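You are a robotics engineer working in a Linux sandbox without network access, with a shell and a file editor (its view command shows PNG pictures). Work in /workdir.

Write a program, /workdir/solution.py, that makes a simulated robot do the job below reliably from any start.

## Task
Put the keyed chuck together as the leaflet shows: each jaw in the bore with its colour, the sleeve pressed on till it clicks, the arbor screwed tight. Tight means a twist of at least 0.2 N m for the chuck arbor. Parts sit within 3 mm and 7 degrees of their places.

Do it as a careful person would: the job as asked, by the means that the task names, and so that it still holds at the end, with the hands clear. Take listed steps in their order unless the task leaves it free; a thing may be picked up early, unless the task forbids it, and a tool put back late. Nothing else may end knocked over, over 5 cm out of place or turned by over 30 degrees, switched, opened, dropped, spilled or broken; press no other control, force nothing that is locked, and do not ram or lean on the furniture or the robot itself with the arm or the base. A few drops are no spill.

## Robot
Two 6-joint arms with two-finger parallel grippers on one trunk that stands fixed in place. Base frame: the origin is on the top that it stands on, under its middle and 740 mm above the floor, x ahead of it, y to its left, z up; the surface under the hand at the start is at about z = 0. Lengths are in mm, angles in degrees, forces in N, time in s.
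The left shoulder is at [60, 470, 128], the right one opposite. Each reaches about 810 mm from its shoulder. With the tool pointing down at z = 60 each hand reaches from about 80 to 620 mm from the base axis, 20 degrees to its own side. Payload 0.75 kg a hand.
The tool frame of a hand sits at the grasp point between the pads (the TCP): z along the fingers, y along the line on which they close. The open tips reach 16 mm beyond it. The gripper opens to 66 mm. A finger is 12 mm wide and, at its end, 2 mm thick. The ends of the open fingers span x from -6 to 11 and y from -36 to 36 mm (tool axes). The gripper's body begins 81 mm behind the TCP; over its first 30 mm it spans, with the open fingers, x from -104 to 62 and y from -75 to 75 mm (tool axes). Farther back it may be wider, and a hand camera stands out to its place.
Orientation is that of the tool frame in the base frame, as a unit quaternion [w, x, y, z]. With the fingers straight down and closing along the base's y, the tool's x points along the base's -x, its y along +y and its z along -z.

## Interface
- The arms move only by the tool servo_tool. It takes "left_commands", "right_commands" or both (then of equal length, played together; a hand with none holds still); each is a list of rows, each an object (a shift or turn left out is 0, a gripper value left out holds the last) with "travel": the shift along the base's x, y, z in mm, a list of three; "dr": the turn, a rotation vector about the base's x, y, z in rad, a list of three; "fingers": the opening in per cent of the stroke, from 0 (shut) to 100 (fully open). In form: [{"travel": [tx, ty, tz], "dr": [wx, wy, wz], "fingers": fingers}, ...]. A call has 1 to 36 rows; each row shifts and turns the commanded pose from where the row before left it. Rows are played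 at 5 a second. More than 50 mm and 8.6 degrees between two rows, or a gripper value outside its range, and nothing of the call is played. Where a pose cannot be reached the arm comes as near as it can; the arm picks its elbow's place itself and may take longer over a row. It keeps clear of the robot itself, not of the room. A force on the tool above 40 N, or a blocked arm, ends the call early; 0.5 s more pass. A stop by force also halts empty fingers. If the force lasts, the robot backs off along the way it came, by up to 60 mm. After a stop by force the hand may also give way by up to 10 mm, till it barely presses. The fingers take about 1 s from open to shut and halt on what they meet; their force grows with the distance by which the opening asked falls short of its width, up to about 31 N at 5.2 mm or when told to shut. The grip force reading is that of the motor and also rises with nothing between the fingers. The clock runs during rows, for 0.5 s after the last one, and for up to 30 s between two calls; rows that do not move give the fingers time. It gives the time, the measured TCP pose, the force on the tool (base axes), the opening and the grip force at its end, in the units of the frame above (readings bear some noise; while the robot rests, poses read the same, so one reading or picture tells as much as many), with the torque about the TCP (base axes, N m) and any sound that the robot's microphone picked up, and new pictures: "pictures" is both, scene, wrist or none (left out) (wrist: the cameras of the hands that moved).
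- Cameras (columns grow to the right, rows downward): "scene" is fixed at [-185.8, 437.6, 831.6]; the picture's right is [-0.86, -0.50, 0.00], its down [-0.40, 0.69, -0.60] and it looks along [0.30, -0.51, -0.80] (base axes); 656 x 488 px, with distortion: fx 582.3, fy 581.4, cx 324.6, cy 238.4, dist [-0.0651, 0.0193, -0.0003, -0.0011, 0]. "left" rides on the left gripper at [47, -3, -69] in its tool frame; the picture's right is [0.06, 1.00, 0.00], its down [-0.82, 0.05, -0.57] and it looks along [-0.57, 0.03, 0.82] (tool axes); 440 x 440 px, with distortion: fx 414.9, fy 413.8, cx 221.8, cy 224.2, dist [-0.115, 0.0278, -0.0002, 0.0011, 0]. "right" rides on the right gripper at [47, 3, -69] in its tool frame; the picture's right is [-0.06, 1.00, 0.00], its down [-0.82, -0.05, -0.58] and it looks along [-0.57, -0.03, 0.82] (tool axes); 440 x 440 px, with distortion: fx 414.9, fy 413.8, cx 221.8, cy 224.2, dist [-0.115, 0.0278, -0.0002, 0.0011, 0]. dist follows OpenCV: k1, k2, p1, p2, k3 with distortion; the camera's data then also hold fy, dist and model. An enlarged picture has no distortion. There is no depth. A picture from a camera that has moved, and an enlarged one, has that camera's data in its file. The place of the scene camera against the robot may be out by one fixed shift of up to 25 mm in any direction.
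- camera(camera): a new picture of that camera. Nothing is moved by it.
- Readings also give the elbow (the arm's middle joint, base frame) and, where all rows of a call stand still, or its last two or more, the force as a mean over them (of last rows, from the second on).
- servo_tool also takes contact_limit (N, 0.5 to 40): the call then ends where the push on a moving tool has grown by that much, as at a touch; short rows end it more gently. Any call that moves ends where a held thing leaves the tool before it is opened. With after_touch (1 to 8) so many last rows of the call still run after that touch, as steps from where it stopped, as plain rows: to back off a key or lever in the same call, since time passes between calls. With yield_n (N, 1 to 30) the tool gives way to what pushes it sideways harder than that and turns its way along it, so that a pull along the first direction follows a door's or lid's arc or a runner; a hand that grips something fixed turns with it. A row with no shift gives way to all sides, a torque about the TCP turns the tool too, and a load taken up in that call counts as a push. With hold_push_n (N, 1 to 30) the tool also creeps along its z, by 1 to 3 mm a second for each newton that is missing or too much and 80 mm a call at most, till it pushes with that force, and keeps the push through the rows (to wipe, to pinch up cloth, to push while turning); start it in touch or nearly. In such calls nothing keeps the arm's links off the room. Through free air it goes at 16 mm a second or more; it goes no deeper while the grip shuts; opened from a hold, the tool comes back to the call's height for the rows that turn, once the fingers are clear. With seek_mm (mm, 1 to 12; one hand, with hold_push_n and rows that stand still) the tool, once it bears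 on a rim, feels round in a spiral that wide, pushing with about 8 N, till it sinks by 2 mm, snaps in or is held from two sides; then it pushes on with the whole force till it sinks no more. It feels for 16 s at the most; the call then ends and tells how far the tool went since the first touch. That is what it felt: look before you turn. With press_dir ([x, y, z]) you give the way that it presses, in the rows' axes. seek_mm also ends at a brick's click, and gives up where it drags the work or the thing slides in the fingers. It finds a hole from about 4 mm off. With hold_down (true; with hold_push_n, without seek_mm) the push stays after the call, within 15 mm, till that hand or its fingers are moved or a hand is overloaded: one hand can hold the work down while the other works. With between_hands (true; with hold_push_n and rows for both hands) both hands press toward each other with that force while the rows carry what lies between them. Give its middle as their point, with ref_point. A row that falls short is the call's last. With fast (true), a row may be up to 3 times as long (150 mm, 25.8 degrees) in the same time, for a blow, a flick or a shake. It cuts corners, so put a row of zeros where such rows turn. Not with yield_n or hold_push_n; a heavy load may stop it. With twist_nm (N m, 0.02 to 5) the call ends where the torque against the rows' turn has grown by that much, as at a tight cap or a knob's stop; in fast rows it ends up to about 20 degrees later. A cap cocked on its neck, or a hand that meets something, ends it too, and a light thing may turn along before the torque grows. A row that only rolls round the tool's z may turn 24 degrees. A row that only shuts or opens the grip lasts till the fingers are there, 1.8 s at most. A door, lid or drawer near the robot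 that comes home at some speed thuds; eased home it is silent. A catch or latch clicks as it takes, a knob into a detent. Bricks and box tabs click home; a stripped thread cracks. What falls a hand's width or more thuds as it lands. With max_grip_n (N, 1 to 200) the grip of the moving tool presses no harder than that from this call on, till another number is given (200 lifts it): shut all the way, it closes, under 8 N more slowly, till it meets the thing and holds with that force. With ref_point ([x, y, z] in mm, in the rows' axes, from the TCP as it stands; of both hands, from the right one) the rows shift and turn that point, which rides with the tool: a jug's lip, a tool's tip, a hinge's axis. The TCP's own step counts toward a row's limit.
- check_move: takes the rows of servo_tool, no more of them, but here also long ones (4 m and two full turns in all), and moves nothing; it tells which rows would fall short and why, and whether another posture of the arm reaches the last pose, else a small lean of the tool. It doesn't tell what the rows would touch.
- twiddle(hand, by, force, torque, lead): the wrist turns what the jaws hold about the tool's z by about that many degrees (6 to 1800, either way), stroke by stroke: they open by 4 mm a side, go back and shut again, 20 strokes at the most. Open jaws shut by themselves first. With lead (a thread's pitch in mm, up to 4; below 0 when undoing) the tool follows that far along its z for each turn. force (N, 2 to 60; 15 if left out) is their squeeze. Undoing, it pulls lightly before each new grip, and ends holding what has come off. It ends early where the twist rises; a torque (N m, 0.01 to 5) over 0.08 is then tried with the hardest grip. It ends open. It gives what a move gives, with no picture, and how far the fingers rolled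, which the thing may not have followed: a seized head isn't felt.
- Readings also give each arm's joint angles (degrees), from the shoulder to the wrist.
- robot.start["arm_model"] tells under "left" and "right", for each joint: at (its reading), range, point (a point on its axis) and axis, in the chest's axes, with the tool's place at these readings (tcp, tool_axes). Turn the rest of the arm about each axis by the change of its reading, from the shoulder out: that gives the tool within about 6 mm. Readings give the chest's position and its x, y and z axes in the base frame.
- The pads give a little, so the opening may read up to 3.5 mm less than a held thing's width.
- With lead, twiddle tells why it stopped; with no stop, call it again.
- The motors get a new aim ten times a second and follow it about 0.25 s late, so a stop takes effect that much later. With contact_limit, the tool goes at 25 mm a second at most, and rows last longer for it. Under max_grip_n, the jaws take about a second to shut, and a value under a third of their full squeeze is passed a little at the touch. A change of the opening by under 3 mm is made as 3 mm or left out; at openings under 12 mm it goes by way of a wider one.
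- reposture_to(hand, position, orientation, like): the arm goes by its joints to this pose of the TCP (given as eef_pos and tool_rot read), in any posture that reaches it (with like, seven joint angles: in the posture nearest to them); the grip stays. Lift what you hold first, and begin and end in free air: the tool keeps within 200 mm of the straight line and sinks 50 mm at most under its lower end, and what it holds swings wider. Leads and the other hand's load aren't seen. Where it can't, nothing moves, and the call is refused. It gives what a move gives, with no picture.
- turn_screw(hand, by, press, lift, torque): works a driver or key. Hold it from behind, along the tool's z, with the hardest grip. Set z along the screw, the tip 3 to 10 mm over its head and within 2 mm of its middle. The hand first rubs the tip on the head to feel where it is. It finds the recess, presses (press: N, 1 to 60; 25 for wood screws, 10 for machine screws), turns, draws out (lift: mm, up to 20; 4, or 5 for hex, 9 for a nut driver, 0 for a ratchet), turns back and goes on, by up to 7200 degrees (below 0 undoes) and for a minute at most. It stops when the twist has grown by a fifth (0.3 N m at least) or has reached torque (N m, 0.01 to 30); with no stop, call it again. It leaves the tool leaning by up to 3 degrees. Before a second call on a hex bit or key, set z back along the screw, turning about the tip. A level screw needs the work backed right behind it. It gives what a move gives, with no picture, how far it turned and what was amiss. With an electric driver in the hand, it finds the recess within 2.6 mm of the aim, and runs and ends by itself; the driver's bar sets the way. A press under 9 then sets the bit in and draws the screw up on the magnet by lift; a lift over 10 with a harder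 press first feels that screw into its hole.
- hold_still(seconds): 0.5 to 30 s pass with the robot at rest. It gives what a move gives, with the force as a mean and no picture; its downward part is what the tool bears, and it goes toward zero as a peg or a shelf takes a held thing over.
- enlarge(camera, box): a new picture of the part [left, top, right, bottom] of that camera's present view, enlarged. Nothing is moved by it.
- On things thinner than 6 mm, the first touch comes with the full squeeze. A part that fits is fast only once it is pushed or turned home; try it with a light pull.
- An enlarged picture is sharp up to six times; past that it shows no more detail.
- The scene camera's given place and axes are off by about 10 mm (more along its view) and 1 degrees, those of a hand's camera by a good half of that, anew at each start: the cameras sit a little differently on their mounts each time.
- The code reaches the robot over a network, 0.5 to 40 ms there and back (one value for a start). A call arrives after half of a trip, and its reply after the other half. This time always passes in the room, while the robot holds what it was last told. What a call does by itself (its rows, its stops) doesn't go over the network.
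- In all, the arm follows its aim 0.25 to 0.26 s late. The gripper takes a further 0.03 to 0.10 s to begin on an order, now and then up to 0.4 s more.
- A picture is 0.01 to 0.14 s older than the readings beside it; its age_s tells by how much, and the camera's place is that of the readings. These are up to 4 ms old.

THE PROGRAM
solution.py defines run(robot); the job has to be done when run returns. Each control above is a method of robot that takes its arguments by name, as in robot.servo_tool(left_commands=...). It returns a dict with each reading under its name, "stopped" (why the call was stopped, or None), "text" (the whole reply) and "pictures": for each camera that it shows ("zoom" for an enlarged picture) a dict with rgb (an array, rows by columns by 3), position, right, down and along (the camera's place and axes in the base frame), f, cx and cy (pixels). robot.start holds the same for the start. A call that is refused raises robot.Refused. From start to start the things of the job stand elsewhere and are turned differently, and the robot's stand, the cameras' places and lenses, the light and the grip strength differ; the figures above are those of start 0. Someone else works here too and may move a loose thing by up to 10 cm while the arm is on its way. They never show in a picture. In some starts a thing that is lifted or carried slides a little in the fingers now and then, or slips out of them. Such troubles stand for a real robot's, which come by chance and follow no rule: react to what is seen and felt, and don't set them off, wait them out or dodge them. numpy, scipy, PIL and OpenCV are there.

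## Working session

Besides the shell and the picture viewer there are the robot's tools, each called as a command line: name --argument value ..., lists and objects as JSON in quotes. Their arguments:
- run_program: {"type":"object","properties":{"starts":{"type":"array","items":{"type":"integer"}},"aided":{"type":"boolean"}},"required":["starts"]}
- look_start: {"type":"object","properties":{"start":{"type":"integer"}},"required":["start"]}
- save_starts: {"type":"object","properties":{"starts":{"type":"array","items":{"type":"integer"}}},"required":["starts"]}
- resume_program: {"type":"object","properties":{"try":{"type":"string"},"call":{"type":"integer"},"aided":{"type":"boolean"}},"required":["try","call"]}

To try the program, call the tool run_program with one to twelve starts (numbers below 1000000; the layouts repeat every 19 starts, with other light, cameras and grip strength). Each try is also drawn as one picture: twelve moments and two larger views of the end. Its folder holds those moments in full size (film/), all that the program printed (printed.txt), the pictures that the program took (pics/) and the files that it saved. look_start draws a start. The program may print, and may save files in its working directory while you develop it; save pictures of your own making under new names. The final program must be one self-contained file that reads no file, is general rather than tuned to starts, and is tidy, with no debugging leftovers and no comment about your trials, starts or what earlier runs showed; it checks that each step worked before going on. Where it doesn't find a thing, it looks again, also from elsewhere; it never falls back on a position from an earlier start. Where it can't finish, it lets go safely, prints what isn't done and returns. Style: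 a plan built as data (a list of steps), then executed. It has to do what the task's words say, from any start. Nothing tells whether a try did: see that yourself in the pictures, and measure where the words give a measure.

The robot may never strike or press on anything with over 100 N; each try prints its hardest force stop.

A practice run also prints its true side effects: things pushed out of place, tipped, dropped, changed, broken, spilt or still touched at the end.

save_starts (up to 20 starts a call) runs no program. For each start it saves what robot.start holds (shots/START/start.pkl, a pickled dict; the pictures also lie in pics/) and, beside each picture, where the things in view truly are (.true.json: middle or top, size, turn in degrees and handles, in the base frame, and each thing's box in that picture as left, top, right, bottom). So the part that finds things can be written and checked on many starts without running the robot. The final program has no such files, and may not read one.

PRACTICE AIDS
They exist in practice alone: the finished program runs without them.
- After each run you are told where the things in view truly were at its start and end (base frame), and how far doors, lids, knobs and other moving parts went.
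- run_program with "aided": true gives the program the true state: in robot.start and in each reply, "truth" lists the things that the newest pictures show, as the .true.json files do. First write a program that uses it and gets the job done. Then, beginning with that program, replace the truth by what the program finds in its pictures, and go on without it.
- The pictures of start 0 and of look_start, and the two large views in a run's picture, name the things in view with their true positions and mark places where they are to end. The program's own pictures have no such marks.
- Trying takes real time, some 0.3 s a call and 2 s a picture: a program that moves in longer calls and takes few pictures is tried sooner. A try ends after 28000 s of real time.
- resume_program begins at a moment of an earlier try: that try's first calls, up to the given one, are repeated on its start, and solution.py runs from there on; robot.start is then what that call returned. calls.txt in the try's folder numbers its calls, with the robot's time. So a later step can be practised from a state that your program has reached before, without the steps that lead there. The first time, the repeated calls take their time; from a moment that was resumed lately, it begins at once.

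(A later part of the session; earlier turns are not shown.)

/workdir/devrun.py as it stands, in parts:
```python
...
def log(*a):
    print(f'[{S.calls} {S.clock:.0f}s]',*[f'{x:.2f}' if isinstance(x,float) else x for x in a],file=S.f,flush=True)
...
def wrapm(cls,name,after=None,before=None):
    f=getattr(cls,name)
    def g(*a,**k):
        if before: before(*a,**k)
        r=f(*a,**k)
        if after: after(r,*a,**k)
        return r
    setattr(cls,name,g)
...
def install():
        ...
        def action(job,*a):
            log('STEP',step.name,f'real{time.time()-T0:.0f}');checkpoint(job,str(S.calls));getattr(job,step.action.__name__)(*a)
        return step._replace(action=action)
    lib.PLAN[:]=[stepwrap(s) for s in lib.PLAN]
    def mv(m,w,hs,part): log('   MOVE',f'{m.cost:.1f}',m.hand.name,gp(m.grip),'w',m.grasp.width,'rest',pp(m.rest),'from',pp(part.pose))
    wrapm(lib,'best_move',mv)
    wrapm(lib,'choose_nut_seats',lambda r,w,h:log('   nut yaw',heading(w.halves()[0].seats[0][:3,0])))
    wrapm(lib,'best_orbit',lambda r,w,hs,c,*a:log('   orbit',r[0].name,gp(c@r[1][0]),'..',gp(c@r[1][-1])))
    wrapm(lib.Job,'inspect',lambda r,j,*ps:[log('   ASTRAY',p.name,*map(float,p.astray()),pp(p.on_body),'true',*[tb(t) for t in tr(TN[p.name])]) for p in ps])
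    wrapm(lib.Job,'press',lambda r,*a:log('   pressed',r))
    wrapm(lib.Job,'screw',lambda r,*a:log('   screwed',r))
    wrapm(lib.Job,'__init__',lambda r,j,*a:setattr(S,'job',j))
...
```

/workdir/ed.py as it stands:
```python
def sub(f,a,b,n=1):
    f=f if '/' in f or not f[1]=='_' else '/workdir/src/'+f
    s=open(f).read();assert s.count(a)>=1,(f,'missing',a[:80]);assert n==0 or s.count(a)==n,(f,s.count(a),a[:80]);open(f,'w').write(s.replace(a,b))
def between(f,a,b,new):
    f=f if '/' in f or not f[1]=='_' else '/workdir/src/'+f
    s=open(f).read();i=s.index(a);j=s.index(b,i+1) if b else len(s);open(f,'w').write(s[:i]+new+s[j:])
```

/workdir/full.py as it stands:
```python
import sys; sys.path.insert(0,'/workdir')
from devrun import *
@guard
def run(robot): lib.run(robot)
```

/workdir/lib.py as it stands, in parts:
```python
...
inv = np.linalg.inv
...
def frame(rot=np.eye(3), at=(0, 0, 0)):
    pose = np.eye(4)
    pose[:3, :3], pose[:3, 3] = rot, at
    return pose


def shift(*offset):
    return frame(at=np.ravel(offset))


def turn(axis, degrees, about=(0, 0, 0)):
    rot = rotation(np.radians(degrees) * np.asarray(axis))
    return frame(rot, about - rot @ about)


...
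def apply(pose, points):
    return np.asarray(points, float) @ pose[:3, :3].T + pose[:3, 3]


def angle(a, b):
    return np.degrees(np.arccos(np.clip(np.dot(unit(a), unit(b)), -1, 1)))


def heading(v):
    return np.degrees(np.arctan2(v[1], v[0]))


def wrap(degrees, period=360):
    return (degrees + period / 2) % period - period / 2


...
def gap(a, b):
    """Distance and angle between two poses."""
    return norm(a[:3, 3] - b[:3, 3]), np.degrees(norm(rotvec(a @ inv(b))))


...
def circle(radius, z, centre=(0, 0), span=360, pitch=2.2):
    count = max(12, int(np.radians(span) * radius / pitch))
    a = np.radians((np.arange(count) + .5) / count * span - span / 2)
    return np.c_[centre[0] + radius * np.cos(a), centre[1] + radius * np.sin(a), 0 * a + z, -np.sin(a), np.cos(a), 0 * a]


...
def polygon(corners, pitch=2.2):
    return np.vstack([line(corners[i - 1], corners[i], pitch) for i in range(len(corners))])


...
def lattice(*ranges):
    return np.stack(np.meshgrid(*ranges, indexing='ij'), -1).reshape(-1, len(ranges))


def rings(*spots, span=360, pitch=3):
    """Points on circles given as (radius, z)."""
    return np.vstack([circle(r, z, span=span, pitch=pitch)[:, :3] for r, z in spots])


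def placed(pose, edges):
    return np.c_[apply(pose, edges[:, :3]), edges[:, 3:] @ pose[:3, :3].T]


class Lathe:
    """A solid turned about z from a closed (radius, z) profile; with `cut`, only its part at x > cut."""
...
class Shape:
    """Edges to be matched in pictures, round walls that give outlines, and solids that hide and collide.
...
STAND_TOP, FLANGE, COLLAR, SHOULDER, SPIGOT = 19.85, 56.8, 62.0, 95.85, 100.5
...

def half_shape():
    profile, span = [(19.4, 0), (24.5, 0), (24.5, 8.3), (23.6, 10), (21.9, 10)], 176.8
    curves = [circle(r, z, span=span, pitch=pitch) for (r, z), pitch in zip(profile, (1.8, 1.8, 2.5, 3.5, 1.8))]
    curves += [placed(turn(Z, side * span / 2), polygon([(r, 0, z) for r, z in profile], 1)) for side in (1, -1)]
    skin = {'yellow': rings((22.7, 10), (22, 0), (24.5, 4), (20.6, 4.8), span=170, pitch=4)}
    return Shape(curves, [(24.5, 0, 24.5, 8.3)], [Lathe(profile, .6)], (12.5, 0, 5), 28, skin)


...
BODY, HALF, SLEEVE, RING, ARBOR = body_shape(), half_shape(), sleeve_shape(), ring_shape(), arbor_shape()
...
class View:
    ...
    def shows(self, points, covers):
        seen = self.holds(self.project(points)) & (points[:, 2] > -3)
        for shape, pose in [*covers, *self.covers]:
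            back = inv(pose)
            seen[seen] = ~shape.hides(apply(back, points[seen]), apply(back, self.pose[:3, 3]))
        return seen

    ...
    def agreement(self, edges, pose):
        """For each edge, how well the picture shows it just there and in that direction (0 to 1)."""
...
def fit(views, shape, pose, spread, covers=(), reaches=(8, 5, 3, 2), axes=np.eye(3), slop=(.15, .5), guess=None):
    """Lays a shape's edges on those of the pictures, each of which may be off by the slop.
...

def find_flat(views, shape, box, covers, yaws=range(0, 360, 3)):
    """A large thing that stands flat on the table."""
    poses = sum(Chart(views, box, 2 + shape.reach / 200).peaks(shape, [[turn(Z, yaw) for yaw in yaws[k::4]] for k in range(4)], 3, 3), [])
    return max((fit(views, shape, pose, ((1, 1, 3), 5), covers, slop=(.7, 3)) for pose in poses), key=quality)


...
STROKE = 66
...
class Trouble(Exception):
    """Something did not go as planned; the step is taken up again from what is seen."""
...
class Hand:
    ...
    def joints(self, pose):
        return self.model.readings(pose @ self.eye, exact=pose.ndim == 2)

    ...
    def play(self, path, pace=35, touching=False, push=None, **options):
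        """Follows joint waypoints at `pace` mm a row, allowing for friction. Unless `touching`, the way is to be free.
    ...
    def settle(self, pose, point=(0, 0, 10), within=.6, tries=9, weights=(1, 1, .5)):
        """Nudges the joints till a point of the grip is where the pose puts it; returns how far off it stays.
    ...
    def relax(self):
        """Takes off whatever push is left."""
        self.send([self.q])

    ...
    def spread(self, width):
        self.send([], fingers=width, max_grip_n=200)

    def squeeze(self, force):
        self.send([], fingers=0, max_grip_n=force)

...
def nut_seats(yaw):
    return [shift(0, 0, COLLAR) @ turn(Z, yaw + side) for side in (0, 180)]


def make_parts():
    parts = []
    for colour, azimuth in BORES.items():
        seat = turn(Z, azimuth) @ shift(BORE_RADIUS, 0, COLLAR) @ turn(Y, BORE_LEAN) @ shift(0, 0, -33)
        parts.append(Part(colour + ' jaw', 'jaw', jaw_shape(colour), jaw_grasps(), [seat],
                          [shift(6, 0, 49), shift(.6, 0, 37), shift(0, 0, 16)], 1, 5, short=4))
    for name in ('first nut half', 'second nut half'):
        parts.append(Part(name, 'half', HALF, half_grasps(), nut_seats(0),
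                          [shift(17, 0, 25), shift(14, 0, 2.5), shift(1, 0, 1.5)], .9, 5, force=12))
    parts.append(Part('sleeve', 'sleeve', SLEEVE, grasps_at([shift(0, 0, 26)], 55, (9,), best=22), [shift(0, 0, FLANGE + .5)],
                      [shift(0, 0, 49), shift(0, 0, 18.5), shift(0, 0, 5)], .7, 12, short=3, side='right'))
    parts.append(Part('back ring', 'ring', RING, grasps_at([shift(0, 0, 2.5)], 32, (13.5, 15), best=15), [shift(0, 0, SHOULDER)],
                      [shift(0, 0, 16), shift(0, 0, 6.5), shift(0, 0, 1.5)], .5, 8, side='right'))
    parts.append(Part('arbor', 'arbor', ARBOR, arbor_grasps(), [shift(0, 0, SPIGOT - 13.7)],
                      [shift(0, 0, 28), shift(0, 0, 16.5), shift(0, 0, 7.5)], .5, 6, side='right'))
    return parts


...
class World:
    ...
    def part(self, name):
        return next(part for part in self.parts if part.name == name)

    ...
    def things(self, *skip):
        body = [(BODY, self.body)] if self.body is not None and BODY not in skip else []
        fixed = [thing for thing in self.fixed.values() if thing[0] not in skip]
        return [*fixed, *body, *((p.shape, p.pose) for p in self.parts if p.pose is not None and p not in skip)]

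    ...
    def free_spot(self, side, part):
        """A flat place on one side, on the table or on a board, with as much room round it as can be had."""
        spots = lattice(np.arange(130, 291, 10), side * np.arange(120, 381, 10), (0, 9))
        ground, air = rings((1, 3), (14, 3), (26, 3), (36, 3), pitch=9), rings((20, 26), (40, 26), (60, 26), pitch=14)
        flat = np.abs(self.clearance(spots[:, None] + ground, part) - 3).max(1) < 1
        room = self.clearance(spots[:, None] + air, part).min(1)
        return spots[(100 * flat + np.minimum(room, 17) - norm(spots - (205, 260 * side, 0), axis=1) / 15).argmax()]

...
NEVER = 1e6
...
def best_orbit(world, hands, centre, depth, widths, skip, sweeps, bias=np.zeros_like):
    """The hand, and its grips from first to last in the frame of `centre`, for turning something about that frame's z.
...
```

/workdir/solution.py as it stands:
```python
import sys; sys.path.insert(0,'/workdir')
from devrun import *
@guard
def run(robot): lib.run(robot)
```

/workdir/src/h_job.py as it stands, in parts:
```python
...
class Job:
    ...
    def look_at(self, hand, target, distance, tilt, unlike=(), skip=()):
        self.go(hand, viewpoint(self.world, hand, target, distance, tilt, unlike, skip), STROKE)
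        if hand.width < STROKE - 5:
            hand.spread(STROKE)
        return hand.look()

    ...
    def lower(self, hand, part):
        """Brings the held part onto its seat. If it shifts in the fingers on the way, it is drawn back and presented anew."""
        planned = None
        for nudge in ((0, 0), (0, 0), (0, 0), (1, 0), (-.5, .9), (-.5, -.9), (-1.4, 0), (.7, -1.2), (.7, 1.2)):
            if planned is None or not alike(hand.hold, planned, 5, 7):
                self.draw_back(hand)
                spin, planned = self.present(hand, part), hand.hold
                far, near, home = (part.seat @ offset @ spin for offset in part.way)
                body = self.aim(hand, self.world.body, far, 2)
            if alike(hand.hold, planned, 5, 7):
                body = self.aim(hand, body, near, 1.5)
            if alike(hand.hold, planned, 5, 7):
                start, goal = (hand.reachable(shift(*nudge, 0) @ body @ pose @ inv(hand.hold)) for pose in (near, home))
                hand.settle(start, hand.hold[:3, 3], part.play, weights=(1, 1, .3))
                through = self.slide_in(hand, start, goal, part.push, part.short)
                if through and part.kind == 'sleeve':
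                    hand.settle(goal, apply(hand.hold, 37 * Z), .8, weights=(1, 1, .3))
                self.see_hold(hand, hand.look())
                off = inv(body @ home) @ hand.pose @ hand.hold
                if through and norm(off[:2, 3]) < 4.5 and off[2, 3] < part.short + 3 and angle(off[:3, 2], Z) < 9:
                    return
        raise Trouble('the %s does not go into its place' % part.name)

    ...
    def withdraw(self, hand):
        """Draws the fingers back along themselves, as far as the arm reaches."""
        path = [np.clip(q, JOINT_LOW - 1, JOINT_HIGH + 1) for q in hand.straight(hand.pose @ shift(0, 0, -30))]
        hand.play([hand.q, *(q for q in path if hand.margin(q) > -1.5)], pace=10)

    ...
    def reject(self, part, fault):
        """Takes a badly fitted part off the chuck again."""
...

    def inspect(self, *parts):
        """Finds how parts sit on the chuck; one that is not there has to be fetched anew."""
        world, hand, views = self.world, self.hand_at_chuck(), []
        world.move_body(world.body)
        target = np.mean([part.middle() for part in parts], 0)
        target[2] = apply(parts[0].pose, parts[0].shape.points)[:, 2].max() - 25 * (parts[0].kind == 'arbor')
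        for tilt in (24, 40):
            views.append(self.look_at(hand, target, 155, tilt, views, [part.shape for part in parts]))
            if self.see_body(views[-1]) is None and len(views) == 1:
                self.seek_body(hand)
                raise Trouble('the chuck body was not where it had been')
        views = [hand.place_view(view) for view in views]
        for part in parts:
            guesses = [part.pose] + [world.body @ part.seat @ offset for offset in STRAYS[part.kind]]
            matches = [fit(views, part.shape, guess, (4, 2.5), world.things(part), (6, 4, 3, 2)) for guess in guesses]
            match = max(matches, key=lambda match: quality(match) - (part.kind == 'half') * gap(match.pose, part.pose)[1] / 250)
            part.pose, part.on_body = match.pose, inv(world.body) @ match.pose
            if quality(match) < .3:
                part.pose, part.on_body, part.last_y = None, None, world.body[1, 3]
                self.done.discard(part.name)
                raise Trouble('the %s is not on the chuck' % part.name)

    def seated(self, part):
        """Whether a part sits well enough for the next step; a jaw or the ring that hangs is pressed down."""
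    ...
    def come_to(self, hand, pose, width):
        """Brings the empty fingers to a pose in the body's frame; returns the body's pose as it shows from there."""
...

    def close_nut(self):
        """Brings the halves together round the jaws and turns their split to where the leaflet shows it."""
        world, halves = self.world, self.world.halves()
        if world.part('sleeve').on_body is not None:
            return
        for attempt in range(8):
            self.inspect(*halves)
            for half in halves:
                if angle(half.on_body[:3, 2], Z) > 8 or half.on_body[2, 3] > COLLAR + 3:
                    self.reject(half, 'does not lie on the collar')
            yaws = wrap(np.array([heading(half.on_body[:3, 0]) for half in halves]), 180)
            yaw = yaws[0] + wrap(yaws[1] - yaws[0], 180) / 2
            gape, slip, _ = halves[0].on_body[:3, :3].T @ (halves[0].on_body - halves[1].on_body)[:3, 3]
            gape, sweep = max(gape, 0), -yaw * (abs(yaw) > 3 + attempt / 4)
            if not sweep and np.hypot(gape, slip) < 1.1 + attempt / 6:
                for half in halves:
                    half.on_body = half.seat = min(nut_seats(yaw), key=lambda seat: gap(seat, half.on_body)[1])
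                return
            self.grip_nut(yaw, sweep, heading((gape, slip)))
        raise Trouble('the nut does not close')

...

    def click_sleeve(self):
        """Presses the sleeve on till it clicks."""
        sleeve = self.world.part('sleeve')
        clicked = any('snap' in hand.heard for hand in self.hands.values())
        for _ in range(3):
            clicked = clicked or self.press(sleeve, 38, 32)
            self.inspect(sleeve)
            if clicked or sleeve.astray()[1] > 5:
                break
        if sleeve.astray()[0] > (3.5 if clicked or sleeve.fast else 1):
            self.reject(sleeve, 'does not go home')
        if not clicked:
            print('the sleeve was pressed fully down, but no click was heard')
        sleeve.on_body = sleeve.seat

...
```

```bash
cd /workdir; for d in runs/046_start* runs/048_start*; do echo "== $d"; awk '/STEP closing/{f=1} /STEP sleeve/{f=0} f' $d/out.txt | grep 'ASTRAY first\|ASTRAY second\|orbit\|squeezed\|TROUBLE' | cut -c1-175 | head -14; done | head -120
```

```text
== runs/046_start1
[281 618s]    ASTRAY first nut half 1.53 0.68 [ 1.  -0.8 61.1] t1@-179 x-0 true [-13.    1.5  67. ] y178 t0 [13.9 -1.  67. ] y-1 t0
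[281 618s]    ASTRAY second nut half 1.44 2.45 [-0.8  0.7 61.9] t1@-93 x178 true [-13.    1.5  67. ] y178 t0 [13.9 -1.  67. ] y-1 t0
[281 618s]    orbit right [130.9   3.4  77.6] lean40@-58 y32 .. [130.9   3.4  77.6] lean40@-58 y32
[295 649s]    ASTRAY first nut half 0.82 0.49 [-0.2  0.6 61.6] t0@54 x-1 true [-12.5   0.6  67. ] y175 t0 [13.   0.8 67. ] y-2 t0
[295 649s]    ASTRAY second nut half 0.54 3.85 [ 0.2 -0.4 62.1] t1@42 x175 true [-12.5   0.6  67. ] y175 t0 [13.   0.8 67. ] y-2 t0
[444 894s]    ASTRAY first nut half 2.27 12.64 [-0.5  0.6 62.1] t0@162 x-16 true [-11.6   1.   67. ] y179 t0 [12.1  0.3 67. ] y-1 t0
[444 894s]    ASTRAY second nut half 0.70 1.62 [ 0.7  0.3 62. ] t0@-32 x178 true [-11.6   1.   67. ] y179 t0 [12.1  0.3 67. ] y-1 t0
[444 894s]    orbit left [133.9   7.2  78.2] lean35@-25 y65 .. [134.3   8.3  78.2] lean35@-17 y73
[451 916s]    squeezed 46.80 8.60 [134.4   7.6  78.9] lean35@-26 y65 q [ 70.  43.  59.  26. 104.  47.]
[459 928s]    ASTRAY first nut half 2.87 9.37 [-1.3  0.4 61.3] t0@-114 x9 true [-11.6  -1.2  67. ] y-172 t0 [11.2  2.1 67. ] y8 t0
[459 928s]    ASTRAY second nut half 1.63 9.86 [ 0.1  0.6 61.7] t1@-16 x-170 true [-11.6  -1.2  67. ] y-172 t0 [11.2  2.1 67. ] y8 t0
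[459 928s]    orbit left [134.3   8.2  78.2] lean35@-17 y73 .. [133.9   7.1  78.2] lean35@-27 y63
[466 947s]    squeezed 48.20 8.90 [134.5   8.7  78.3] lean35@-17 y73 q [68. 40. 66. 29. 98. 52.]
[474 963s]    ASTRAY first nut half 1.67 1.59 [-1.5 -0.3 61.8] t1@121 x-1 true [-12.5   0.6  67. ] y178 t0 [11.6 -1.  67. ] y-2 t0
== runs/046_start2
[269 597s]    ASTRAY first nut half 3.39 1.56 [-2.6 -2.  61.6] t1@58 x-179 true [14.3 -1.7 67. ] y-1 t0 [-14.7  -1.9  67. ] y-178 t0
[269 597s]    ASTRAY second nut half 2.08 1.14 [ 1.4 -1.4 61.4] t1@135 x-1 true [14.3 -1.7 67. ] y-1 t0 [-14.7  -1.9  67. ] y-178 t0
[269 597s]    orbit left [205.9  23.6  80.1] lean15@69 y159 .. [205.9  23.6  80.1] lean15@69 y159
[281 625s]    ASTRAY first nut half 3.96 12.94 [ 1.  -0.  59.5] t1@-43 x-167 true [12.1 -1.7 67. ] y-1 t0 [-11.6  -1.4  67. ] y-180 t0
[281 625s]    ASTRAY second nut half 1.69 1.15 [-0.5 -1.5 61.4] t1@-152 x0 true [12.1 -1.7 67. ] y-1 t0 [-11.6  -1.4  67. ] y-180 t0
[281 625s]    orbit left [206.   23.6  80.1] lean15@70 y160 .. [206.3  23.5  80.1] lean15@64 y154
[287 645s]    squeezed 46.50 7.80 [206.6  23.8  80.5] lean15@70 y160 q [ 69.  19.  95.   8.  58. 129.]
[295 657s]    ASTRAY first nut half 2.08 5.42 [ 1.2 -0.3 61.2] t1@164 x-175 true [12.1 -1.7 67. ] y-7 t0 [-10.7   1.3  67. ] y173 t0
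[295 657s]    ASTRAY second nut half 2.05 7.48 [-0.2 -0.4 61. ] t2@164 x-7 true [12.1 -1.7 67. ] y-7 t0 [-10.7   1.3  67. ] y173 t0
== runs/046_start3
[258 574s]    ASTRAY first nut half 0.94 0.65 [-0.2 -0.9 61.5] t1@66 x-150 true [13.3  6.8 67. ] y29 t0 [-10.2  -7.3  67. ] y-150 t0
[258 574s]    ASTRAY second nut half 1.94 1.20 [ 1.7  0.6 61.3] t0@-177 x29 true [13.3  6.8 67. ] y29 t0 [-10.2  -7.3  67. ] y-150 t0
[258 574s]    orbit left [130.2  27.6  78.8] lean30@54 y144 .. [132.3  25.1  78.8] lean30@25 y115
[263 587s]    squeezed 48.20 9.80 [131.   28.1  78.6] lean30@54 y144 q [ 69.  13. 108.  36.  48. 105.]
[271 601s]    ASTRAY first nut half 1.47 0.78 [ 1.3 -0.8 62.1] t0@174 x179 true [13.9 -1.2 67. ] y-2 t0 [-10.3  -0.5  67. ] y179 t0
[271 601s]    ASTRAY second nut half 0.74 0.52 [ 0.4 -0.5 61.8] t0@-81 x-0 true [13.9 -1.2 67. ] y-2 t0 [-10.3  -0.5  67. ] y179 t0
== runs/046_start4
[246 534s]    ASTRAY first nut half 4.28 0.54 [ 3.1  2.8 62.6] t0@112 x1 true [16.3  2.6 67. ] y-3 t0 [-13.   -0.1  67. ] y-180 t0
[246 534s]    ASTRAY second nut half 1.04 0.50 [-0.8 -0.7 62. ] t0@34 x-180 true [16.3  2.6 67. ] y-3 t0 [-13.   -0.1  67. ] y-180 t0
[246 534s]    orbit left [236.   -9.2  80.5] lean0@-180 y107 .. [236.   -9.2  80.5] lean0@-180 y107
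[260 563s]    ASTRAY first nut half 0.68 2.85 [-0.5 -1.  61.9] t1@-37 x3 true [13.4 -0.8 67. ] y1 t0 [-12.1   0.3  67. ] y-179 t0
[260 563s]    ASTRAY second nut half 0.76 0.23 [-0.4  0.3 61.4] t0@-23 x-179 true [13.4 -0.8 67. ] y1 t0 [-12.1   0.3  67. ] y-179 t0
== runs/046_start5
[232 511s]    ASTRAY first nut half 0.78 1.30 [-0.7  0.  62.3] t1@-84 x179 true [13.1 -0.5 67. ] y-1 t0 [-13.3  -0.5  67. ] y-180 t0
[232 511s]    ASTRAY second nut half 0.26 0.50 [ 0.1 -0.2 61.7] t0@126 x0 true [13.1 -0.5 67. ] y-1 t0 [-13.3  -0.5  67. ] y-180 t0
[252 555s]    ASTRAY first nut half 1.18 1.20 [-0.9 -0.4 61.3] t1@-41 x-180 true [13.1 -0.5 67. ] y-1 t0 [-13.3  -0.5  67. ] y-180 t0
[252 555s]    ASTRAY second nut half 0.74 0.90 [ 0.3 -0.4 61.2] t1@-173 x-0 true [13.1 -0.5 67. ] y-1 t0 [-13.3  -0.5  67. ] y-180 t0
[252 555s]    orbit right [177.   29.3  78.8] lean30@-74 y16 .. [177.   29.3  78.8] lean30@-74 y16
[265 584s]    ASTRAY first nut half 0.55 0.88 [ 0.4 -0.  61.7] t0@-26 x-179 true [12.2 -0.3 67. ] y-2 t0 [-12.4  -0.7  67. ] y-180 t0
[265 584s]    ASTRAY second nut half 0.68 1.39 [-0.6  0.3 62.2] t1@-50 x1 true [12.2 -0.3 67. ] y-2 t0 [-12.4  -0.7  67. ] y-180 t0
== runs/046_start6
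[392 830s]    ASTRAY first nut half 2.47 0.37 [ 2.3 -0.5 61.5] t0@44 x0 true [15.3 -0.1 67. ] y1 t0 [-14.1  -0.7  67. ] y-179 t0
[392 830s]    ASTRAY second nut half 2.07 0.47 [-1.4 -1.1 60.9] t0@180 x180 true [15.3 -0.1 67. ] y1 t0 [-14.1  -0.7  67. ] y-179 t0
[392 830s]    orbit left [200.5 -41.2  79.7] lean20@0 y-90 .. [200.5 -41.2  79.7] lean20@0 y-90
[406 862s]    ASTRAY first nut half 1.14 1.43 [-1.1  0.5 62.2] t1@-108 x-1 true [12.4 -0.7 67. ] y1 t0 [-12.2  -0.3  67. ] y-179 t0
[406 862s]    ASTRAY second nut half 0.89 1.95 [ 0.1  0.5 62.3] t1@-119 x178 true [12.4 -0.7 67. ] y1 t0 [-12.2  -0.3  67. ] y-179 t0
== runs/048_start10
[296 653s]    ASTRAY first nut half 2.61 2.00 [ 2.   1.3 61.2] t1@161 x2 true [-12.9   1.7  67. ] y-180 t0 [14.3  0.7 67. ] y1 t0
[296 653s]    ASTRAY second nut half 2.52 0.93 [ 0.1  2.1 60.9] t1@84 x179 true [-12.9   1.7  67. ] y-180 t0 [14.3  0.7 67. ] y1 t0
[296 653s]    orbit left [187.3 -25.3  79.7] lean20@51 y141 .. [187.3 -25.3  79.7] lean20@51 y141
[308 679s]    ASTRAY first nut half 2.26 1.05 [ 0.3  2.1 61.1] t1@131 x-0 true [-11.4   0.1  67. ] y177 t0 [13.1  1.4 67. ] y0 t0
[308 679s]    ASTRAY second nut half 1.29 3.51 [ 0.8  0.2 61.5] t1@-29 x177 true [-11.4   0.1  67. ] y177 t0 [13.1  1.4 67. ] y0 t0
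[308 679s]    orbit left [189.8 -30.2  79.3] lean25@-16 y74 .. [189.8 -30.2  79.3] lean25@-16 y74
[321 713s]    ASTRAY first nut half 2.62 3.90 [-0.1  1.7 61.3] t1@173 x2 true [-11.9   2.   67. ] y178 t0 [13.1  1.4 67. ] y2 t0
[321 713s]    ASTRAY second nut half 1.78 3.72 [ 0.6  2.3 61.4] t2@-103 x-179 true [-11.9   2.   67. ] y178 t0 [13.1  1.4 67. ] y2 t0
== runs/048_start11
[347 778s]    ASTRAY first nut half 1.14 1.25 [ 0.   1.1 61.4] t1@-168 x0 true [13.   1.5 67. ] y0 t0 [-14.1   1.5  67. ] y-180 t0
[347 778s]    ASTRAY second nut half 1.91 0.61 [-1.3  0.7 60.8] t0@3 x180 true [13.   1.5 67. ] y0 t0 [-14.1   1.5  67. ] y-180 t0
[347 778s]    orbit left [181.   45.   80.1] lean15@66 y-24 .. [181.   45.   80.1] lean15@66 y-24
[359 804s]    ASTRAY first nut half 1.29 0.86 [ 0.7  0.7 61.4] t1@-29 x-0 true [13.   1.5 67. ] y0 t0 [-11.9   2.   67. ] y179 t0
[359 804s]    ASTRAY second nut half 1.93 1.61 [ 1.7  0.7 61.8] t1@-122 x179 true [13.   1.5 67. ] y0 t0 [-11.9   2.   67. ] y179 t0
== runs/048_start12
[254 553s]    ASTRAY first nut half 5.04 9.86 [-5.  -2.1 60.3] t1@22 x170 true [12.   0.9 67. ] y1 t0 [-18.1  -0.8  67. ] y177 t0
[254 553s]    ASTRAY second nut half 1.05 0.67 [-0.4  0.5 61.2] t0@113 x1 true [12.   0.9 67. ] y1 t0 [-18.1  -0.8  67. ] y177 t0
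[254 553s]    orbit left [187.2  11.8  80.1] lean15@72 y162 .. [187.   11.8  80.1] lean15@76 y166
[261 580s]    squeezed 45.90 8.10 [188.   12.1  79.9] lean15@72 y162 q [ 69.  19.  95.  14.  55. 136.]
[269 592s]    ASTRAY first nut half 1.76 2.51 [ 1.4 -0.4 61. ] t2@20 x-179 true [11.9  1.9 67. ] y6 t0 [-11.9  -1.9  67. ] y-174 t0
[269 592s]    ASTRAY second nut half 2.75 5.70 [-0.3  1.3 61. ] t0@-9 x6 true [11.9  1.9 67. ] y6 t0 [-11.9  -1.9  67. ] y-174 t0
[269 592s]    orbit left [186.8  13.3  79.7] lean20@85 y175 .. [187.   13.2  79.7] lean20@81 y171
[275 613s]    squeezed 46.70 8.40 [187.5  13.9  78.9] lean20@84 y175 q [ 69.  15. 101.  15.  45. 147.]
[283 625s]    ASTRAY first nut half 2.13 2.88 [ 1.4  1.  61.8] t2@5 x178 true [11.7  2.9 67. ] y4 t0 [-12.2   0.1  67. ] y-176 t0
[283 625s]    ASTRAY second nut half 2.64 2.69 [-0.3  2.1 61.4] t1@-68 x2 true [11.7  2.9 67. ] y4 t0 [-12.2   0.1  67. ] y-176 t0
== runs/048_start7
[260 580s]    ASTRAY first nut half 4.11 0.58 [-3.  -2.8 61.4] t1@107 x-135 true [-11.7 -12.   67. ] y-135 t0 [10.4  9.3 67. ] y46 t0
[260 580s]    ASTRAY second nut half 1.22 0.85 [ 0.7  0.8 61.2] t1@-167 x46 true [-11.7 -12.   67. ] y-135 t0 [10.4  9.3 67. ] y46 t0
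[260 580s]    orbit left [130.3  29.7  78.2] lean35@63 y153 .. [133.8  25.5  78.2] lean35@17 y107
[266 601s]    squeezed 46.10 8.50 [130.5  29.   78.7] lean35@63 y153 q [ 70.  10. 115.  43.  36. 104.]
[274 617s]    ASTRAY first nut half 1.44 0.41 [ 1.2 -0.7 61.5] t0@175 x180 true [-11.6  -0.8  67. ] y-179 t0 [12.1 -0.5 67. ] y0 t0
[274 617s]    ASTRAY second nut half 0.39 0.65 [ 0.  -0.2 61.5] t1@152 x0 true [-11.6  -0.8  67. ] y-179 t0 [12.1 -0.5 67. ] y0 t0
== runs/048_start8
[284 622s]    ASTRAY first nut half 2.43 1.13 [-2.1 -1.2 61.2] t1@59 x179 true [-15.  -1.  67.] y-180 t0 [13.6  0.7 67. ] y-2 t0
[284 622s]    ASTRAY second nut half 1.39 1.53 [ 1.   1.  61.3] t1@122 x-1 true [-15.  -1.  67.] y-180 t0 [13.6  0.7 67. ] y-2 t0
[284 622s]    orbit left [152.   39.6  79.3] lean25@-19 y71 .. [152.   39.6  79.3] lean25@-19 y71
[297 649s]    ASTRAY first nut half 6.44 12.36 [-1.1  4.  61.8] t2@-85 x167 true [-13.6   2.9  67. ] y-173 t0 [11.1 -1.3 67. ] y-2 t0
[297 649s]    ASTRAY second nut half 2.28 3.22 [-1.5 -1.1 60.6] t3@131 x-2 true [-13.6   2.9  67. ] y-173 t0 [11.1 -1.3 67. ] y-2 t0
[297 649s]    orbit right [150.6  34.9  78.2] lean35@-60 y30 .. [151.4  35.5  78.2] lean35@-53 y37
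[304 672s]    squeezed 48.40 9.60 [151.8  35.5  77.5] lean35@-59 y30 q [ 69.  23.  96.  40.  44. 103.]
[312 685s]    ASTRAY first nut half 5.09 4.29 [-1.2  4.2 61.7] t2@-79 x176 true [-13.6   2.9  67. ] y-172 t0 [10.3 -0.7 67. ] y1 t0
[312 685s]    ASTRAY second nut half 3.06 2.17 [-1.4 -2.2 60.1] t2@-124 x1 true [-13.6   2.9  67. ] y-172 t0 [10.3 -0.7 67. ] y1 t0
[312 685s]    orbit left [151.   43.3  79.7] lean20@31 y121 .. [151.   43.3  79.7] lean20@31 y121
[325 718s] TROUBLE the first nut half is not on the chuck
[352 803s] TROUBLE the first nut half is no longer where it was
[368 849s]    squeezed 47.70 9.90 [112.4  45.6  54.9] lean23@29 y71 q [ 72.  18. 103.  26.  58.  36.]
[388 898s]    squeezed 4.30 13.90 [128.7 280.2  41.1] lean15@-46 y97 q [ 65.  -6. 138.   4.  63.  69.]
== runs/048_start9
[308 661s]    ASTRAY first nut half 0.69 3.51 [-0.9  0.7 61.7] t1@-103 x-147 true [-11.3  -6.4  67. ] y-147 t0 [12.2  6.  67. ] y29 t0
[308 661s]    ASTRAY second nut half 2.30 1.28 [ 1.9  0.2 61.2] t1@31 x29 true [-11.3  -6.4  67. ] y-147 t0 [12.2  6.  67. ] y29 t0
[308 661s]    orbit left [170.9  25.9  79.7] lean20@59 y149 .. [172.5  24.3  79.7] lean20@28 y118
[313 682s]    squeezed 46.60 9.70 [170.3  26.3  80.4] lean20@59 y150 q [ 70.  15. 101.  19.  50. 119.]
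[321 696s]    ASTRAY first nut half 1.51 0.95 [ 1.2  0.6 61.4] t1@42 x180 true [-11.2   0.3  67. ] y178 t0 [12.1 -0.7 67. ] y-2 t0
[321 696s]    ASTRAY second nut half 0.54 0.68 [-0.2  0.5 61.7] t0@-57 x-1 true [-11.2   0.3  67. ] y178 t0 [12.1 -0.7 67. ] y-2 t0
```

```bash
cd /workdir; cat > tmp/e1.py <<'EOF'
import sys; sys.path.insert(0,'/workdir')
from ed import *
sub('b_shapes.py','''def half_shape():
    profile, span = [(19.4, 0), (24.5, 0), (24.5, 8.3), (23.6, 10), (21.9, 10)], 176.8
    curves = [circle(r, z, span=span, pitch=pitch) for (r, z), pitch in zip(profile, (1.8, 1.8, 2.5, 3.5, 1.8))]
    curves += [placed(turn(Z, side * span / 2), polygon([(r, 0, z) for r, z in profile], 1)) for side in (1, -1)]
    skin = {'yellow': rings((22.7, 10), (22, 0), (24.5, 4), (20.6, 4.8), span=170, pitch=4)}
    return Shape(curves, [(24.5, 0, 24.5, 8.3)], [Lathe(profile, .6)], (12.5, 0, 5), 28, skin)
''','''NUT_PROFILE, NUT_SPAN = [(19.4, 0), (24.5, 0), (24.5, 8.3), (23.6, 10), (21.9, 10)], 176.8


def half_ends(pitch):
    """The edges of a nut half's two end faces."""
    return np.vstack([placed(turn(Z, side * NUT_SPAN / 2), polygon([(r, 0, z) for r, z in NUT_PROFILE], pitch)) for side in (1, -1)])


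def half_shape():
    curves = [circle(r, z, span=NUT_SPAN, pitch=pitch) for (r, z), pitch in zip(NUT_PROFILE, (1.8, 1.8, 2.5, 3.5, 1.8))]
    skin = {'yellow': rings((22.7, 10), (22, 0), (24.5, 4), (20.6, 4.8), span=170, pitch=4)}
    return Shape([*curves, half_ends(1)], [(24.5, 0, 24.5, 8.3)], [Lathe(NUT_PROFILE, .6)], (12.5, 0, 5), 28, skin)
''')
sub('e_find.py','''def find_flat(''','''def split_support(views, poses, covers):
    """How well the pictures show the end faces of two nut halves that lie in these poses."""
    ends, support = half_ends(.7), 0
    for view, pose in itertools.product(views, poses):
        shown = view.shows(apply(pose, ends[:, :3]), [*covers, *((HALF, other) for other in poses)])
        support += (view.agreement(ends[shown], pose) - .2).sum()
    return support


def find_flat(''')
sub('g_world.py',"[shift(17, 0, 25), shift(14, 0, 2.5), shift(1, 0, 1.5)]","[shift(17, 0, 25), shift(14, 0, 2.5), shift(.6, 0, 1.5)]")
sub('g_world.py',"rings((20, 26), (40, 26), (60, 26), pitch=14)","rings((20, 26), (40, 26), (60, 26), (100, 190), pitch=14)")
sub('h_job.py','''                if through and part.kind == 'sleeve':
                    hand.settle(goal, apply(hand.hold, 37 * Z), .8, weights=(1, 1, .3))
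''','''                if through and part.kind in ('half', 'sleeve'):
                    hand.settle(goal, apply(hand.hold, 2 * part.shape.middle * Z), .8, weights=(1, 1, .3))
''')
sub('h_job.py','''    def inspect(self, *parts):
        """Finds how parts sit on the chuck; one that is not there has to be fetched anew."""''','''    def inspect(self, *parts, tilts=(24, 40), distance=155):
        """Finds how parts sit on the chuck, and returns the views; a part that is not there has to be fetched anew."""''')
sub('h_job.py','''        for tilt in (24, 40):
            views.append(self.look_at(hand, target, 155, tilt, views''','''        for tilt in tilts:
            views.append(self.look_at(hand, target, distance, tilt, views''')
sub('h_job.py','''                raise Trouble('the %s is not on the chuck' % part.name)
''','''                raise Trouble('the %s is not on the chuck' % part.name)
        return views
''')
between('h_job.py','    def close_nut(self):','    def click_sleeve','''    def read_nut(self):
        """How the halves lie on the collar: the turn of their split, their gape across it and their slip along it."""
        world, halves = self.world, self.world.halves()
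        views = self.inspect(*halves, tilts=(8, 36), distance=135)
        for half in halves:
            if angle(half.on_body[:3, 2], Z) > 8 or half.on_body[2, 3] > COLLAR + 3:
                self.reject(half, 'does not lie on the collar')
            flat = world.body @ shift(*half.on_body[:2, 3], COLLAR) @ turn(Z, heading(half.on_body[:3, 0]))
            matches = [fit(views, HALF, flat @ shift(x, y, 0), ((.2, .2, 4), (2.5, 2.5, .15)), world.things(half), (5, 3, 2))
                       for x, y in lattice(*[(-1.5, 1.5)] * 2)]
            half.pose = max(matches, key=quality).pose
            half.on_body = inv(world.body) @ half.pose

        def turned(twist):
            return [frame(half.seat[:3, :3], half.on_body[:3, 3]) @ turn(Z, twist) for half in halves]

        rough = round(np.mean([heading((inv(half.seat) @ half.on_body)[:3, 0]) for half in halves]))
        twist = max(range(min(rough, 0) - 10, max(rough, 0) + 11),
                    key=lambda twist: split_support(views, world.body @ turned(twist), world.things(*halves)) - abs(twist) / 3)
        first, second = halves[0].on_body, halves[1].on_body = turned(twist)
        gape, slip, _ = first[:3, :3].T @ (first - second)[:3, 3]
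        return wrap(heading(first[:3, 0]), 180), max(gape + .6, 0), slip

    def close_nut(self):
        """Brings the halves together round the jaws and turns their split to where the leaflet shows it."""
        halves = self.world.halves()
        if self.world.part('sleeve').on_body is not None:
            return
        for leeway in np.arange(8) / 4:
            yaw, gape, slip = self.read_nut()
            if abs(slip) > 4.2 and gape < 1:
                self.reject(halves[1], 'has slid past the other half')
            sweep = -yaw * (abs(yaw) > 3.2 + leeway and abs(slip) < 1.7 + leeway)
            finished = abs(yaw) < 3.2 + leeway and np.hypot(gape, slip) < 1.3 + leeway
            if not finished:
                yaw += self.grip_nut(yaw, sweep, heading((gape + 1, slip)))
            for half in halves:
                half.seats = nut_seats(yaw)
                half.on_body = half.seat = min(half.seats, key=lambda seat: gap(seat, half.on_body)[1])
            if finished:
                return
        raise Trouble('the nut does not close')

    def grip_nut(self, yaw, sweep, offset):
        """Turns the nut by up to `sweep` and returns that turn, or just closes the fingers to its width, aslant by `offset`.

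        Under a firm grip the halves slide past each other, unless it is square to their split or along it.
        """
        def bias(azimuths):
            slant = wrap(azimuths - 90, 180)
            if sweep:
                return NEVER * (np.abs(np.abs(slant) - 47) < 36) + np.abs(slant) / 12
            return ((slant - np.clip(.8 * offset, -35, 35)) / 12) ** 2

        world, centre = self.world, shift(0, 0, COLLAR + 6) @ turn(Z, yaw)
        sweeps = [(sweep, 0), (sweep / 2, 6), (sweep / 4, 12)]
        hand, grips = best_orbit(world, self.hands, world.body @ centre, 12.5, (STROKE, 52), world.halves(), sweeps, bias)
        body = self.come_to(hand, centre @ grips[0], STROKE)
        if sweep:
            hand.squeeze(10)
            hand.play([hand.joints(body @ centre @ grip) for grip in grips[1:]], pace=20, touching=True, twist_nm=.4)
            hand.relax()
        else:
            hand.spread(48.4)
        hand.spread(62)
        self.withdraw(hand)
        return heading((grips[-1] @ inv(grips[0]))[:3, 0])

''')
sub('devrun.py',"lambda r,j,*ps:[log('   ASTRAY'","lambda r,j,*ps,**k:[log('   ASTRAY'")
sub('devrun.py',"    wrapm(lib.Job,'press',lambda","    wrapm(lib.Job,'read_nut',lambda r,j:log('   NUT',*map(float,r)))\n    wrapm(lib.Job,'press',lambda")
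EOF
python tmp/e1.py && python build.py && grep -n "first, second = " lib.py; python -c "
a=[1,2]
class H: pass
h=[H(),H()]
first, second = h[0].x, h[1].x = a
print(first,second,h[0].x,h[1].x)"; cat off.py
```

```text
655:    first, second = (np.arccos(np.clip((a * a + span * span - b * b) / (2 * a * span), -1, 1)) for a, b in ((upper, FOREARM), (FOREARM, upper)))
656:    first, second = lean - first - np.arctan2(*UPPER_ARM[::2]), lean + second
2000:        first, second = halves[0].on_body, halves[1].on_body = turned(twist)
1 2 1 2
import sys; sys.path.insert(0,'/workdir')
from devrun import *
class FakeRobot:
    Refused=Exception
def offline(path):
    S.robot=FakeRobot();S.f=sys.stdout
    job,S.calls,S.nv=U(open('/workdir/runs/'+path,'rb')).load()
    for old,new in zip(job.world.parts,lib.make_parts()):
        for k in('shape','grasps','way','force','spins','play','push','short'): setattr(old,k,getattr(new,k))
        for k,v in vars(new).items(): old.__dict__.setdefault(k,v)
    for h in job.hands.values(): h.__dict__.setdefault('balks',[])
    job.world.__dict__.setdefault('zones',lib.World().zones)
    return job
```

```bash
cd /workdir; cp full.py solution.py
```

```text
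(no output)
```

run_program --starts '[13,14,15,16,17,18]' --aided true

```text
start 13: the program ran to its end; ended at 1452 s after 663 calls; force stops 0; side effects: none; picture: runs/049_start13/film.png
truly, at the start (base frame, mm): chuck body on its stand middle [163.0, 1.0, 50.0], turned -157.0 degrees; red chuck jaw middle [168.0, 278.0, 36.0], turned -83.0 degrees; yellow chuck jaw middle [174.0, 223.0, 36.0], turned -83.0 degrees; blue chuck jaw middle [181.0, 169.0, 36.0], turned -83.0 degrees; split nut half middle [109.0, 293.0, 14.0], turned -148.0 degrees; split nut half middle [80.0, 203.0, 14.0], turned -47.0 degrees; back ring middle [39.0, -267.0, 20.0], turned -77.0 degrees; knurled sleeve middle [81.0, -167.0, 28.0], turned -170.0 degrees; chuck arbor middle [117.0, -281.0, 22.0], turned -158.0 degrees; chuck leaflet middle [379.0, 44.0, 133.0], turned -86.0 degrees; jaw board middle [130.0, 218.0, 16.0], turned -83.0 degrees; sleeve board middle [67.0, -211.0, 13.0], turned -77.0 degrees
truly, at the end (base frame, mm): chuck body on its stand middle [163.0, 1.0, 50.0], turned -157.0 degrees; back ring middle [162.0, 2.0, 99.0], turned -164.0 degrees; knurled sleeve middle [163.0, 1.0, 76.0], turned -147.0 degrees; chuck arbor middle [163.0, 1.0, 120.0], turned -37.0 degrees; jaw board middle [129.0, 219.0, 16.0], turned -83.0 degrees; sleeve board middle [67.0, -211.0, 13.0], turned -77.0 degrees; chuck leaflet middle [379.0, 44.0, 133.0], turned -86.0 degrees
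closing of the nut: the nut does not close
tightening of the arbor: the fingers did not close properly on the arbor
the chuck is assembled

start 14: the program ran to its end; ended at 2453 s after 1049 calls; force stops 0; side effects: none; picture: runs/049_start14/film.png
truly, at the start (base frame, mm): chuck body on its stand middle [186.0, 7.0, 50.0], turned 79.0 degrees; red chuck jaw middle [211.0, 252.0, 36.0], turned -110.0 degrees; yellow chuck jaw middle [192.0, 200.0, 36.0], turned -110.0 degrees; blue chuck jaw middle [173.0, 149.0, 36.0], turned -110.0 degrees; split nut half middle [216.0, 297.0, 12.0], turned 83.0 degrees; split nut half middle [80.0, 296.0, 13.0], turned -109.0 degrees; back ring middle [119.0, -232.0, 20.0], turned -93.0 degrees; knurled sleeve middle [68.0, -165.0, 28.0], turned 10.0 degrees; chuck arbor middle [171.0, -270.0, 22.0], turned 105.0 degrees; chuck leaflet middle [398.0, 72.0, 133.0], turned -93.0 degrees; sleeve board middle [161.0, -186.0, 13.0], turned -93.0 degrees; jaw board middle [150.0, 216.0, 16.0], turned -110.0 degrees
truly, at the end (base frame, mm): chuck body on its stand middle [185.0, 7.0, 50.0], turned 79.0 degrees; back ring middle [185.0, 7.0, 99.0], turned -82.0 degrees; knurled sleeve middle [185.0, 7.0, 76.0], turned 11.0 degrees; chuck arbor middle [185.0, 7.0, 120.0], turned -80.0 degrees; jaw board middle [150.0, 217.0, 16.0], turned -110.0 degrees; sleeve board middle [161.0, -186.0, 13.0], turned -93.0 degrees; chuck leaflet middle [398.0, 72.0, 133.0], turned -93.0 degrees
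first nut half: the left arm was stopped: stopped in row 12 (left hand): the held thing left the tool; the commanded pose is now the measured one
first nut half: the first nut half is no longer where it was
closing of the nut: the second nut half has slid past the other half
closing of the nut: the first nut half is not on the chuck
first nut half: the first nut half cannot be laid down as it is held
first nut half: no hand can bring the first nut half to its place
first nut half: no hand can bring the first nut half to its place
first nut half: no hand can bring the first nut half to its place
closing of the nut: the second nut half is not on the chuck
the chuck is assembled

start 15: the program ran to its end; ended at 1351 s after 611 calls; force stops 0; side effects: none; picture: runs/049_start15/film.png
truly, at the start (base frame, mm): chuck body on its stand middle [132.0, -6.0, 50.0], turned -94.0 degrees; red chuck jaw middle [200.0, 288.0, 36.0], turned -93.0 degrees; yellow chuck jaw middle [197.0, 233.0, 36.0], turned -93.0 degrees; blue chuck jaw middle [195.0, 178.0, 36.0], turned -93.0 degrees; split nut half middle [110.0, 137.0, 12.0], turned -159.0 degrees; split nut half middle [70.0, 286.0, 14.0], turned 23.0 degrees; back ring middle [79.0, -280.0, 20.0], turned -67.0 degrees; knurled sleeve middle [105.0, -144.0, 28.0], turned 101.0 degrees; chuck arbor middle [108.0, -211.0, 22.0], turned -76.0 degrees; chuck leaflet middle [377.0, 50.0, 133.0], turned -86.0 degrees; sleeve board middle [96.0, -220.0, 13.0], turned -67.0 degrees; jaw board middle [152.0, 235.0, 16.0], turned -93.0 degrees
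truly, at the end (base frame, mm): chuck body on its stand middle [132.0, -6.0, 50.0], turned -94.0 degrees; red chuck jaw middle [145.0, -7.0, 56.0], turned -31.0 degrees; yellow chuck jaw middle [127.0, 5.0, 56.0], turned -178.0 degrees; split nut half middle [131.0, -18.0, 67.0], turned -96.0 degrees; split nut half middle [134.0, 6.0, 67.0], turned 83.0 degrees; back ring middle [132.0, -6.0, 99.0], turned 118.0 degrees; knurled sleeve middle [132.0, -6.0, 76.0], turned 156.0 degrees; chuck arbor middle [132.0, -6.0, 120.0], turned -5.0 degrees; jaw board middle [152.0, 235.0, 16.0], turned -93.0 degrees; sleeve board middle [96.0, -220.0, 13.0], turned -67.0 degrees; chuck leaflet middle [377.0, 50.0, 133.0], turned -86.0 degrees
tightening of the arbor: the fingers did not close properly on the arbor
the chuck is assembled

start 16: the program ran to its end; ended at 1306 s after 569 calls; force stops 0; side effects: none; picture: runs/049_start16/film.png
truly, at the start (base frame, mm): chuck body on its stand middle [146.0, 55.0, 50.0], turned -85.0 degrees; red chuck jaw middle [208.0, 301.0, 36.0], turned -94.0 degrees; yellow chuck jaw middle [204.0, 247.0, 36.0], turned -94.0 degrees; blue chuck jaw middle [200.0, 192.0, 36.0], turned -94.0 degrees; split nut half middle [173.0, 336.0, 14.0], turned 162.0 degrees; split nut half middle [60.0, 210.0, 14.0], turned -3.0 degrees; back ring middle [76.0, -264.0, 20.0], turned -85.0 degrees; knurled sleeve middle [105.0, -141.0, 28.0], turned -67.0 degrees; chuck arbor middle [189.0, -251.0, 22.0], turned 96.0 degrees; chuck leaflet middle [396.0, 95.0, 133.0], turned -90.0 degrees; jaw board middle [159.0, 250.0, 16.0], turned -94.0 degrees; sleeve board middle [112.0, -213.0, 13.0], turned -85.0 degrees
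truly, at the end (base frame, mm): chuck body on its stand middle [146.0, 55.0, 50.0], turned -85.0 degrees; back ring middle [146.0, 55.0, 98.0], turned -104.0 degrees; knurled sleeve middle [146.0, 55.0, 76.0], turned -24.0 degrees; chuck arbor middle [146.0, 55.0, 120.0], turned -164.0 degrees; jaw board middle [159.0, 251.0, 16.0], turned -94.0 degrees; sleeve board middle [112.0, -213.0, 13.0], turned -85.0 degrees; chuck leaflet middle [398.0, 94.0, 133.0], turned -90.0 degrees
the chuck is assembled

start 17: the program ran to its end; ended at 1362 s after 624 calls; force stops 0; side effects: none; picture: runs/049_start17/film.png
truly, at the start (base frame, mm): chuck body on its stand middle [139.0, -25.0, 50.0], turned -43.0 degrees; red chuck jaw middle [128.0, 236.0, 36.0], turned -96.0 degrees; yellow chuck jaw middle [123.0, 181.0, 36.0], turned -96.0 degrees; blue chuck jaw middle [117.0, 127.0, 36.0], turned -96.0 degrees; split nut half middle [-4.0, 255.0, 14.0], turned -151.0 degrees; split nut half middle [173.0, 292.0, 5.0], turned -102.0 degrees; back ring middle [75.0, -302.0, 20.0], turned -76.0 degrees; knurled sleeve middle [106.0, -207.0, 28.0], turned 134.0 degrees; chuck arbor middle [151.0, -358.0, 13.0], turned -14.0 degrees; chuck leaflet middle [356.0, -93.0, 133.0], turned -95.0 degrees; sleeve board middle [102.0, -245.0, 13.0], turned -76.0 degrees
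truly, at the end (base frame, mm): chuck body on its stand middle [139.0, -24.0, 50.0], turned -43.0 degrees; red chuck jaw middle [147.0, -15.0, 56.0], turned 6.0 degrees; blue chuck jaw middle [143.0, -36.0, 56.0], turned -46.0 degrees; split nut half middle [129.0, -16.0, 67.0], turned 140.0 degrees; split nut half middle [148.0, -32.0, 67.0], turned -42.0 degrees; back ring middle [138.0, -25.0, 99.0], turned -83.0 degrees; knurled sleeve middle [139.0, -24.0, 76.0], turned -148.0 degrees; chuck arbor middle [139.0, -24.0, 120.0], turned -64.0 degrees; sleeve board middle [101.0, -242.0, 13.0], turned -76.0 degrees; jaw board middle [78.0, 186.0, 16.0], turned -96.0 degrees; chuck leaflet middle [356.0, -93.0, 133.0], turned -95.0 degrees
the chuck is assembled

start 18: the program ran to its end; ended at 1358 s after 603 calls; force stops 0; side effects: none; picture: runs/049_start18/film.png
truly, at the start (base frame, mm): chuck body on its stand middle [142.0, 23.0, 50.0], turned -114.0 degrees; red chuck jaw middle [206.0, 285.0, 36.0], turned -92.0 degrees; yellow chuck jaw middle [204.0, 230.0, 36.0], turned -92.0 degrees; blue chuck jaw middle [202.0, 175.0, 36.0], turned -92.0 degrees; split nut half middle [149.0, 195.0, 14.0], turned 50.0 degrees; split nut half middle [90.0, 132.0, 12.0], turned 112.0 degrees; back ring middle [105.0, -233.0, 20.0], turned -90.0 degrees; knurled sleeve middle [158.0, -101.0, 28.0], turned 172.0 degrees; chuck arbor middle [211.0, -200.0, 39.0], turned -64.0 degrees; chuck leaflet middle [405.0, 59.0, 133.0], turned -91.0 degrees; sleeve board middle [145.0, -185.0, 13.0], turned -90.0 degrees; jaw board middle [159.0, 231.0, 16.0], turned -92.0 degrees
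truly, at the end (base frame, mm): chuck body on its stand middle [142.0, 23.0, 50.0], turned -114.0 degrees; back ring middle [141.0, 23.0, 98.0], turned -97.0 degrees; knurled sleeve middle [142.0, 23.0, 76.0], turned 118.0 degrees; chuck arbor middle [142.0, 23.0, 120.0], turned 145.0 degrees; jaw board middle [159.0, 232.0, 16.0], turned -92.0 degrees; sleeve board middle [144.0, -185.0, 13.0], turned -90.0 degrees; chuck leaflet middle [405.0, 59.0, 133.0], turned -91.0 degrees
arbor: the arbor is not on the chuck
the chuck is assembled
```

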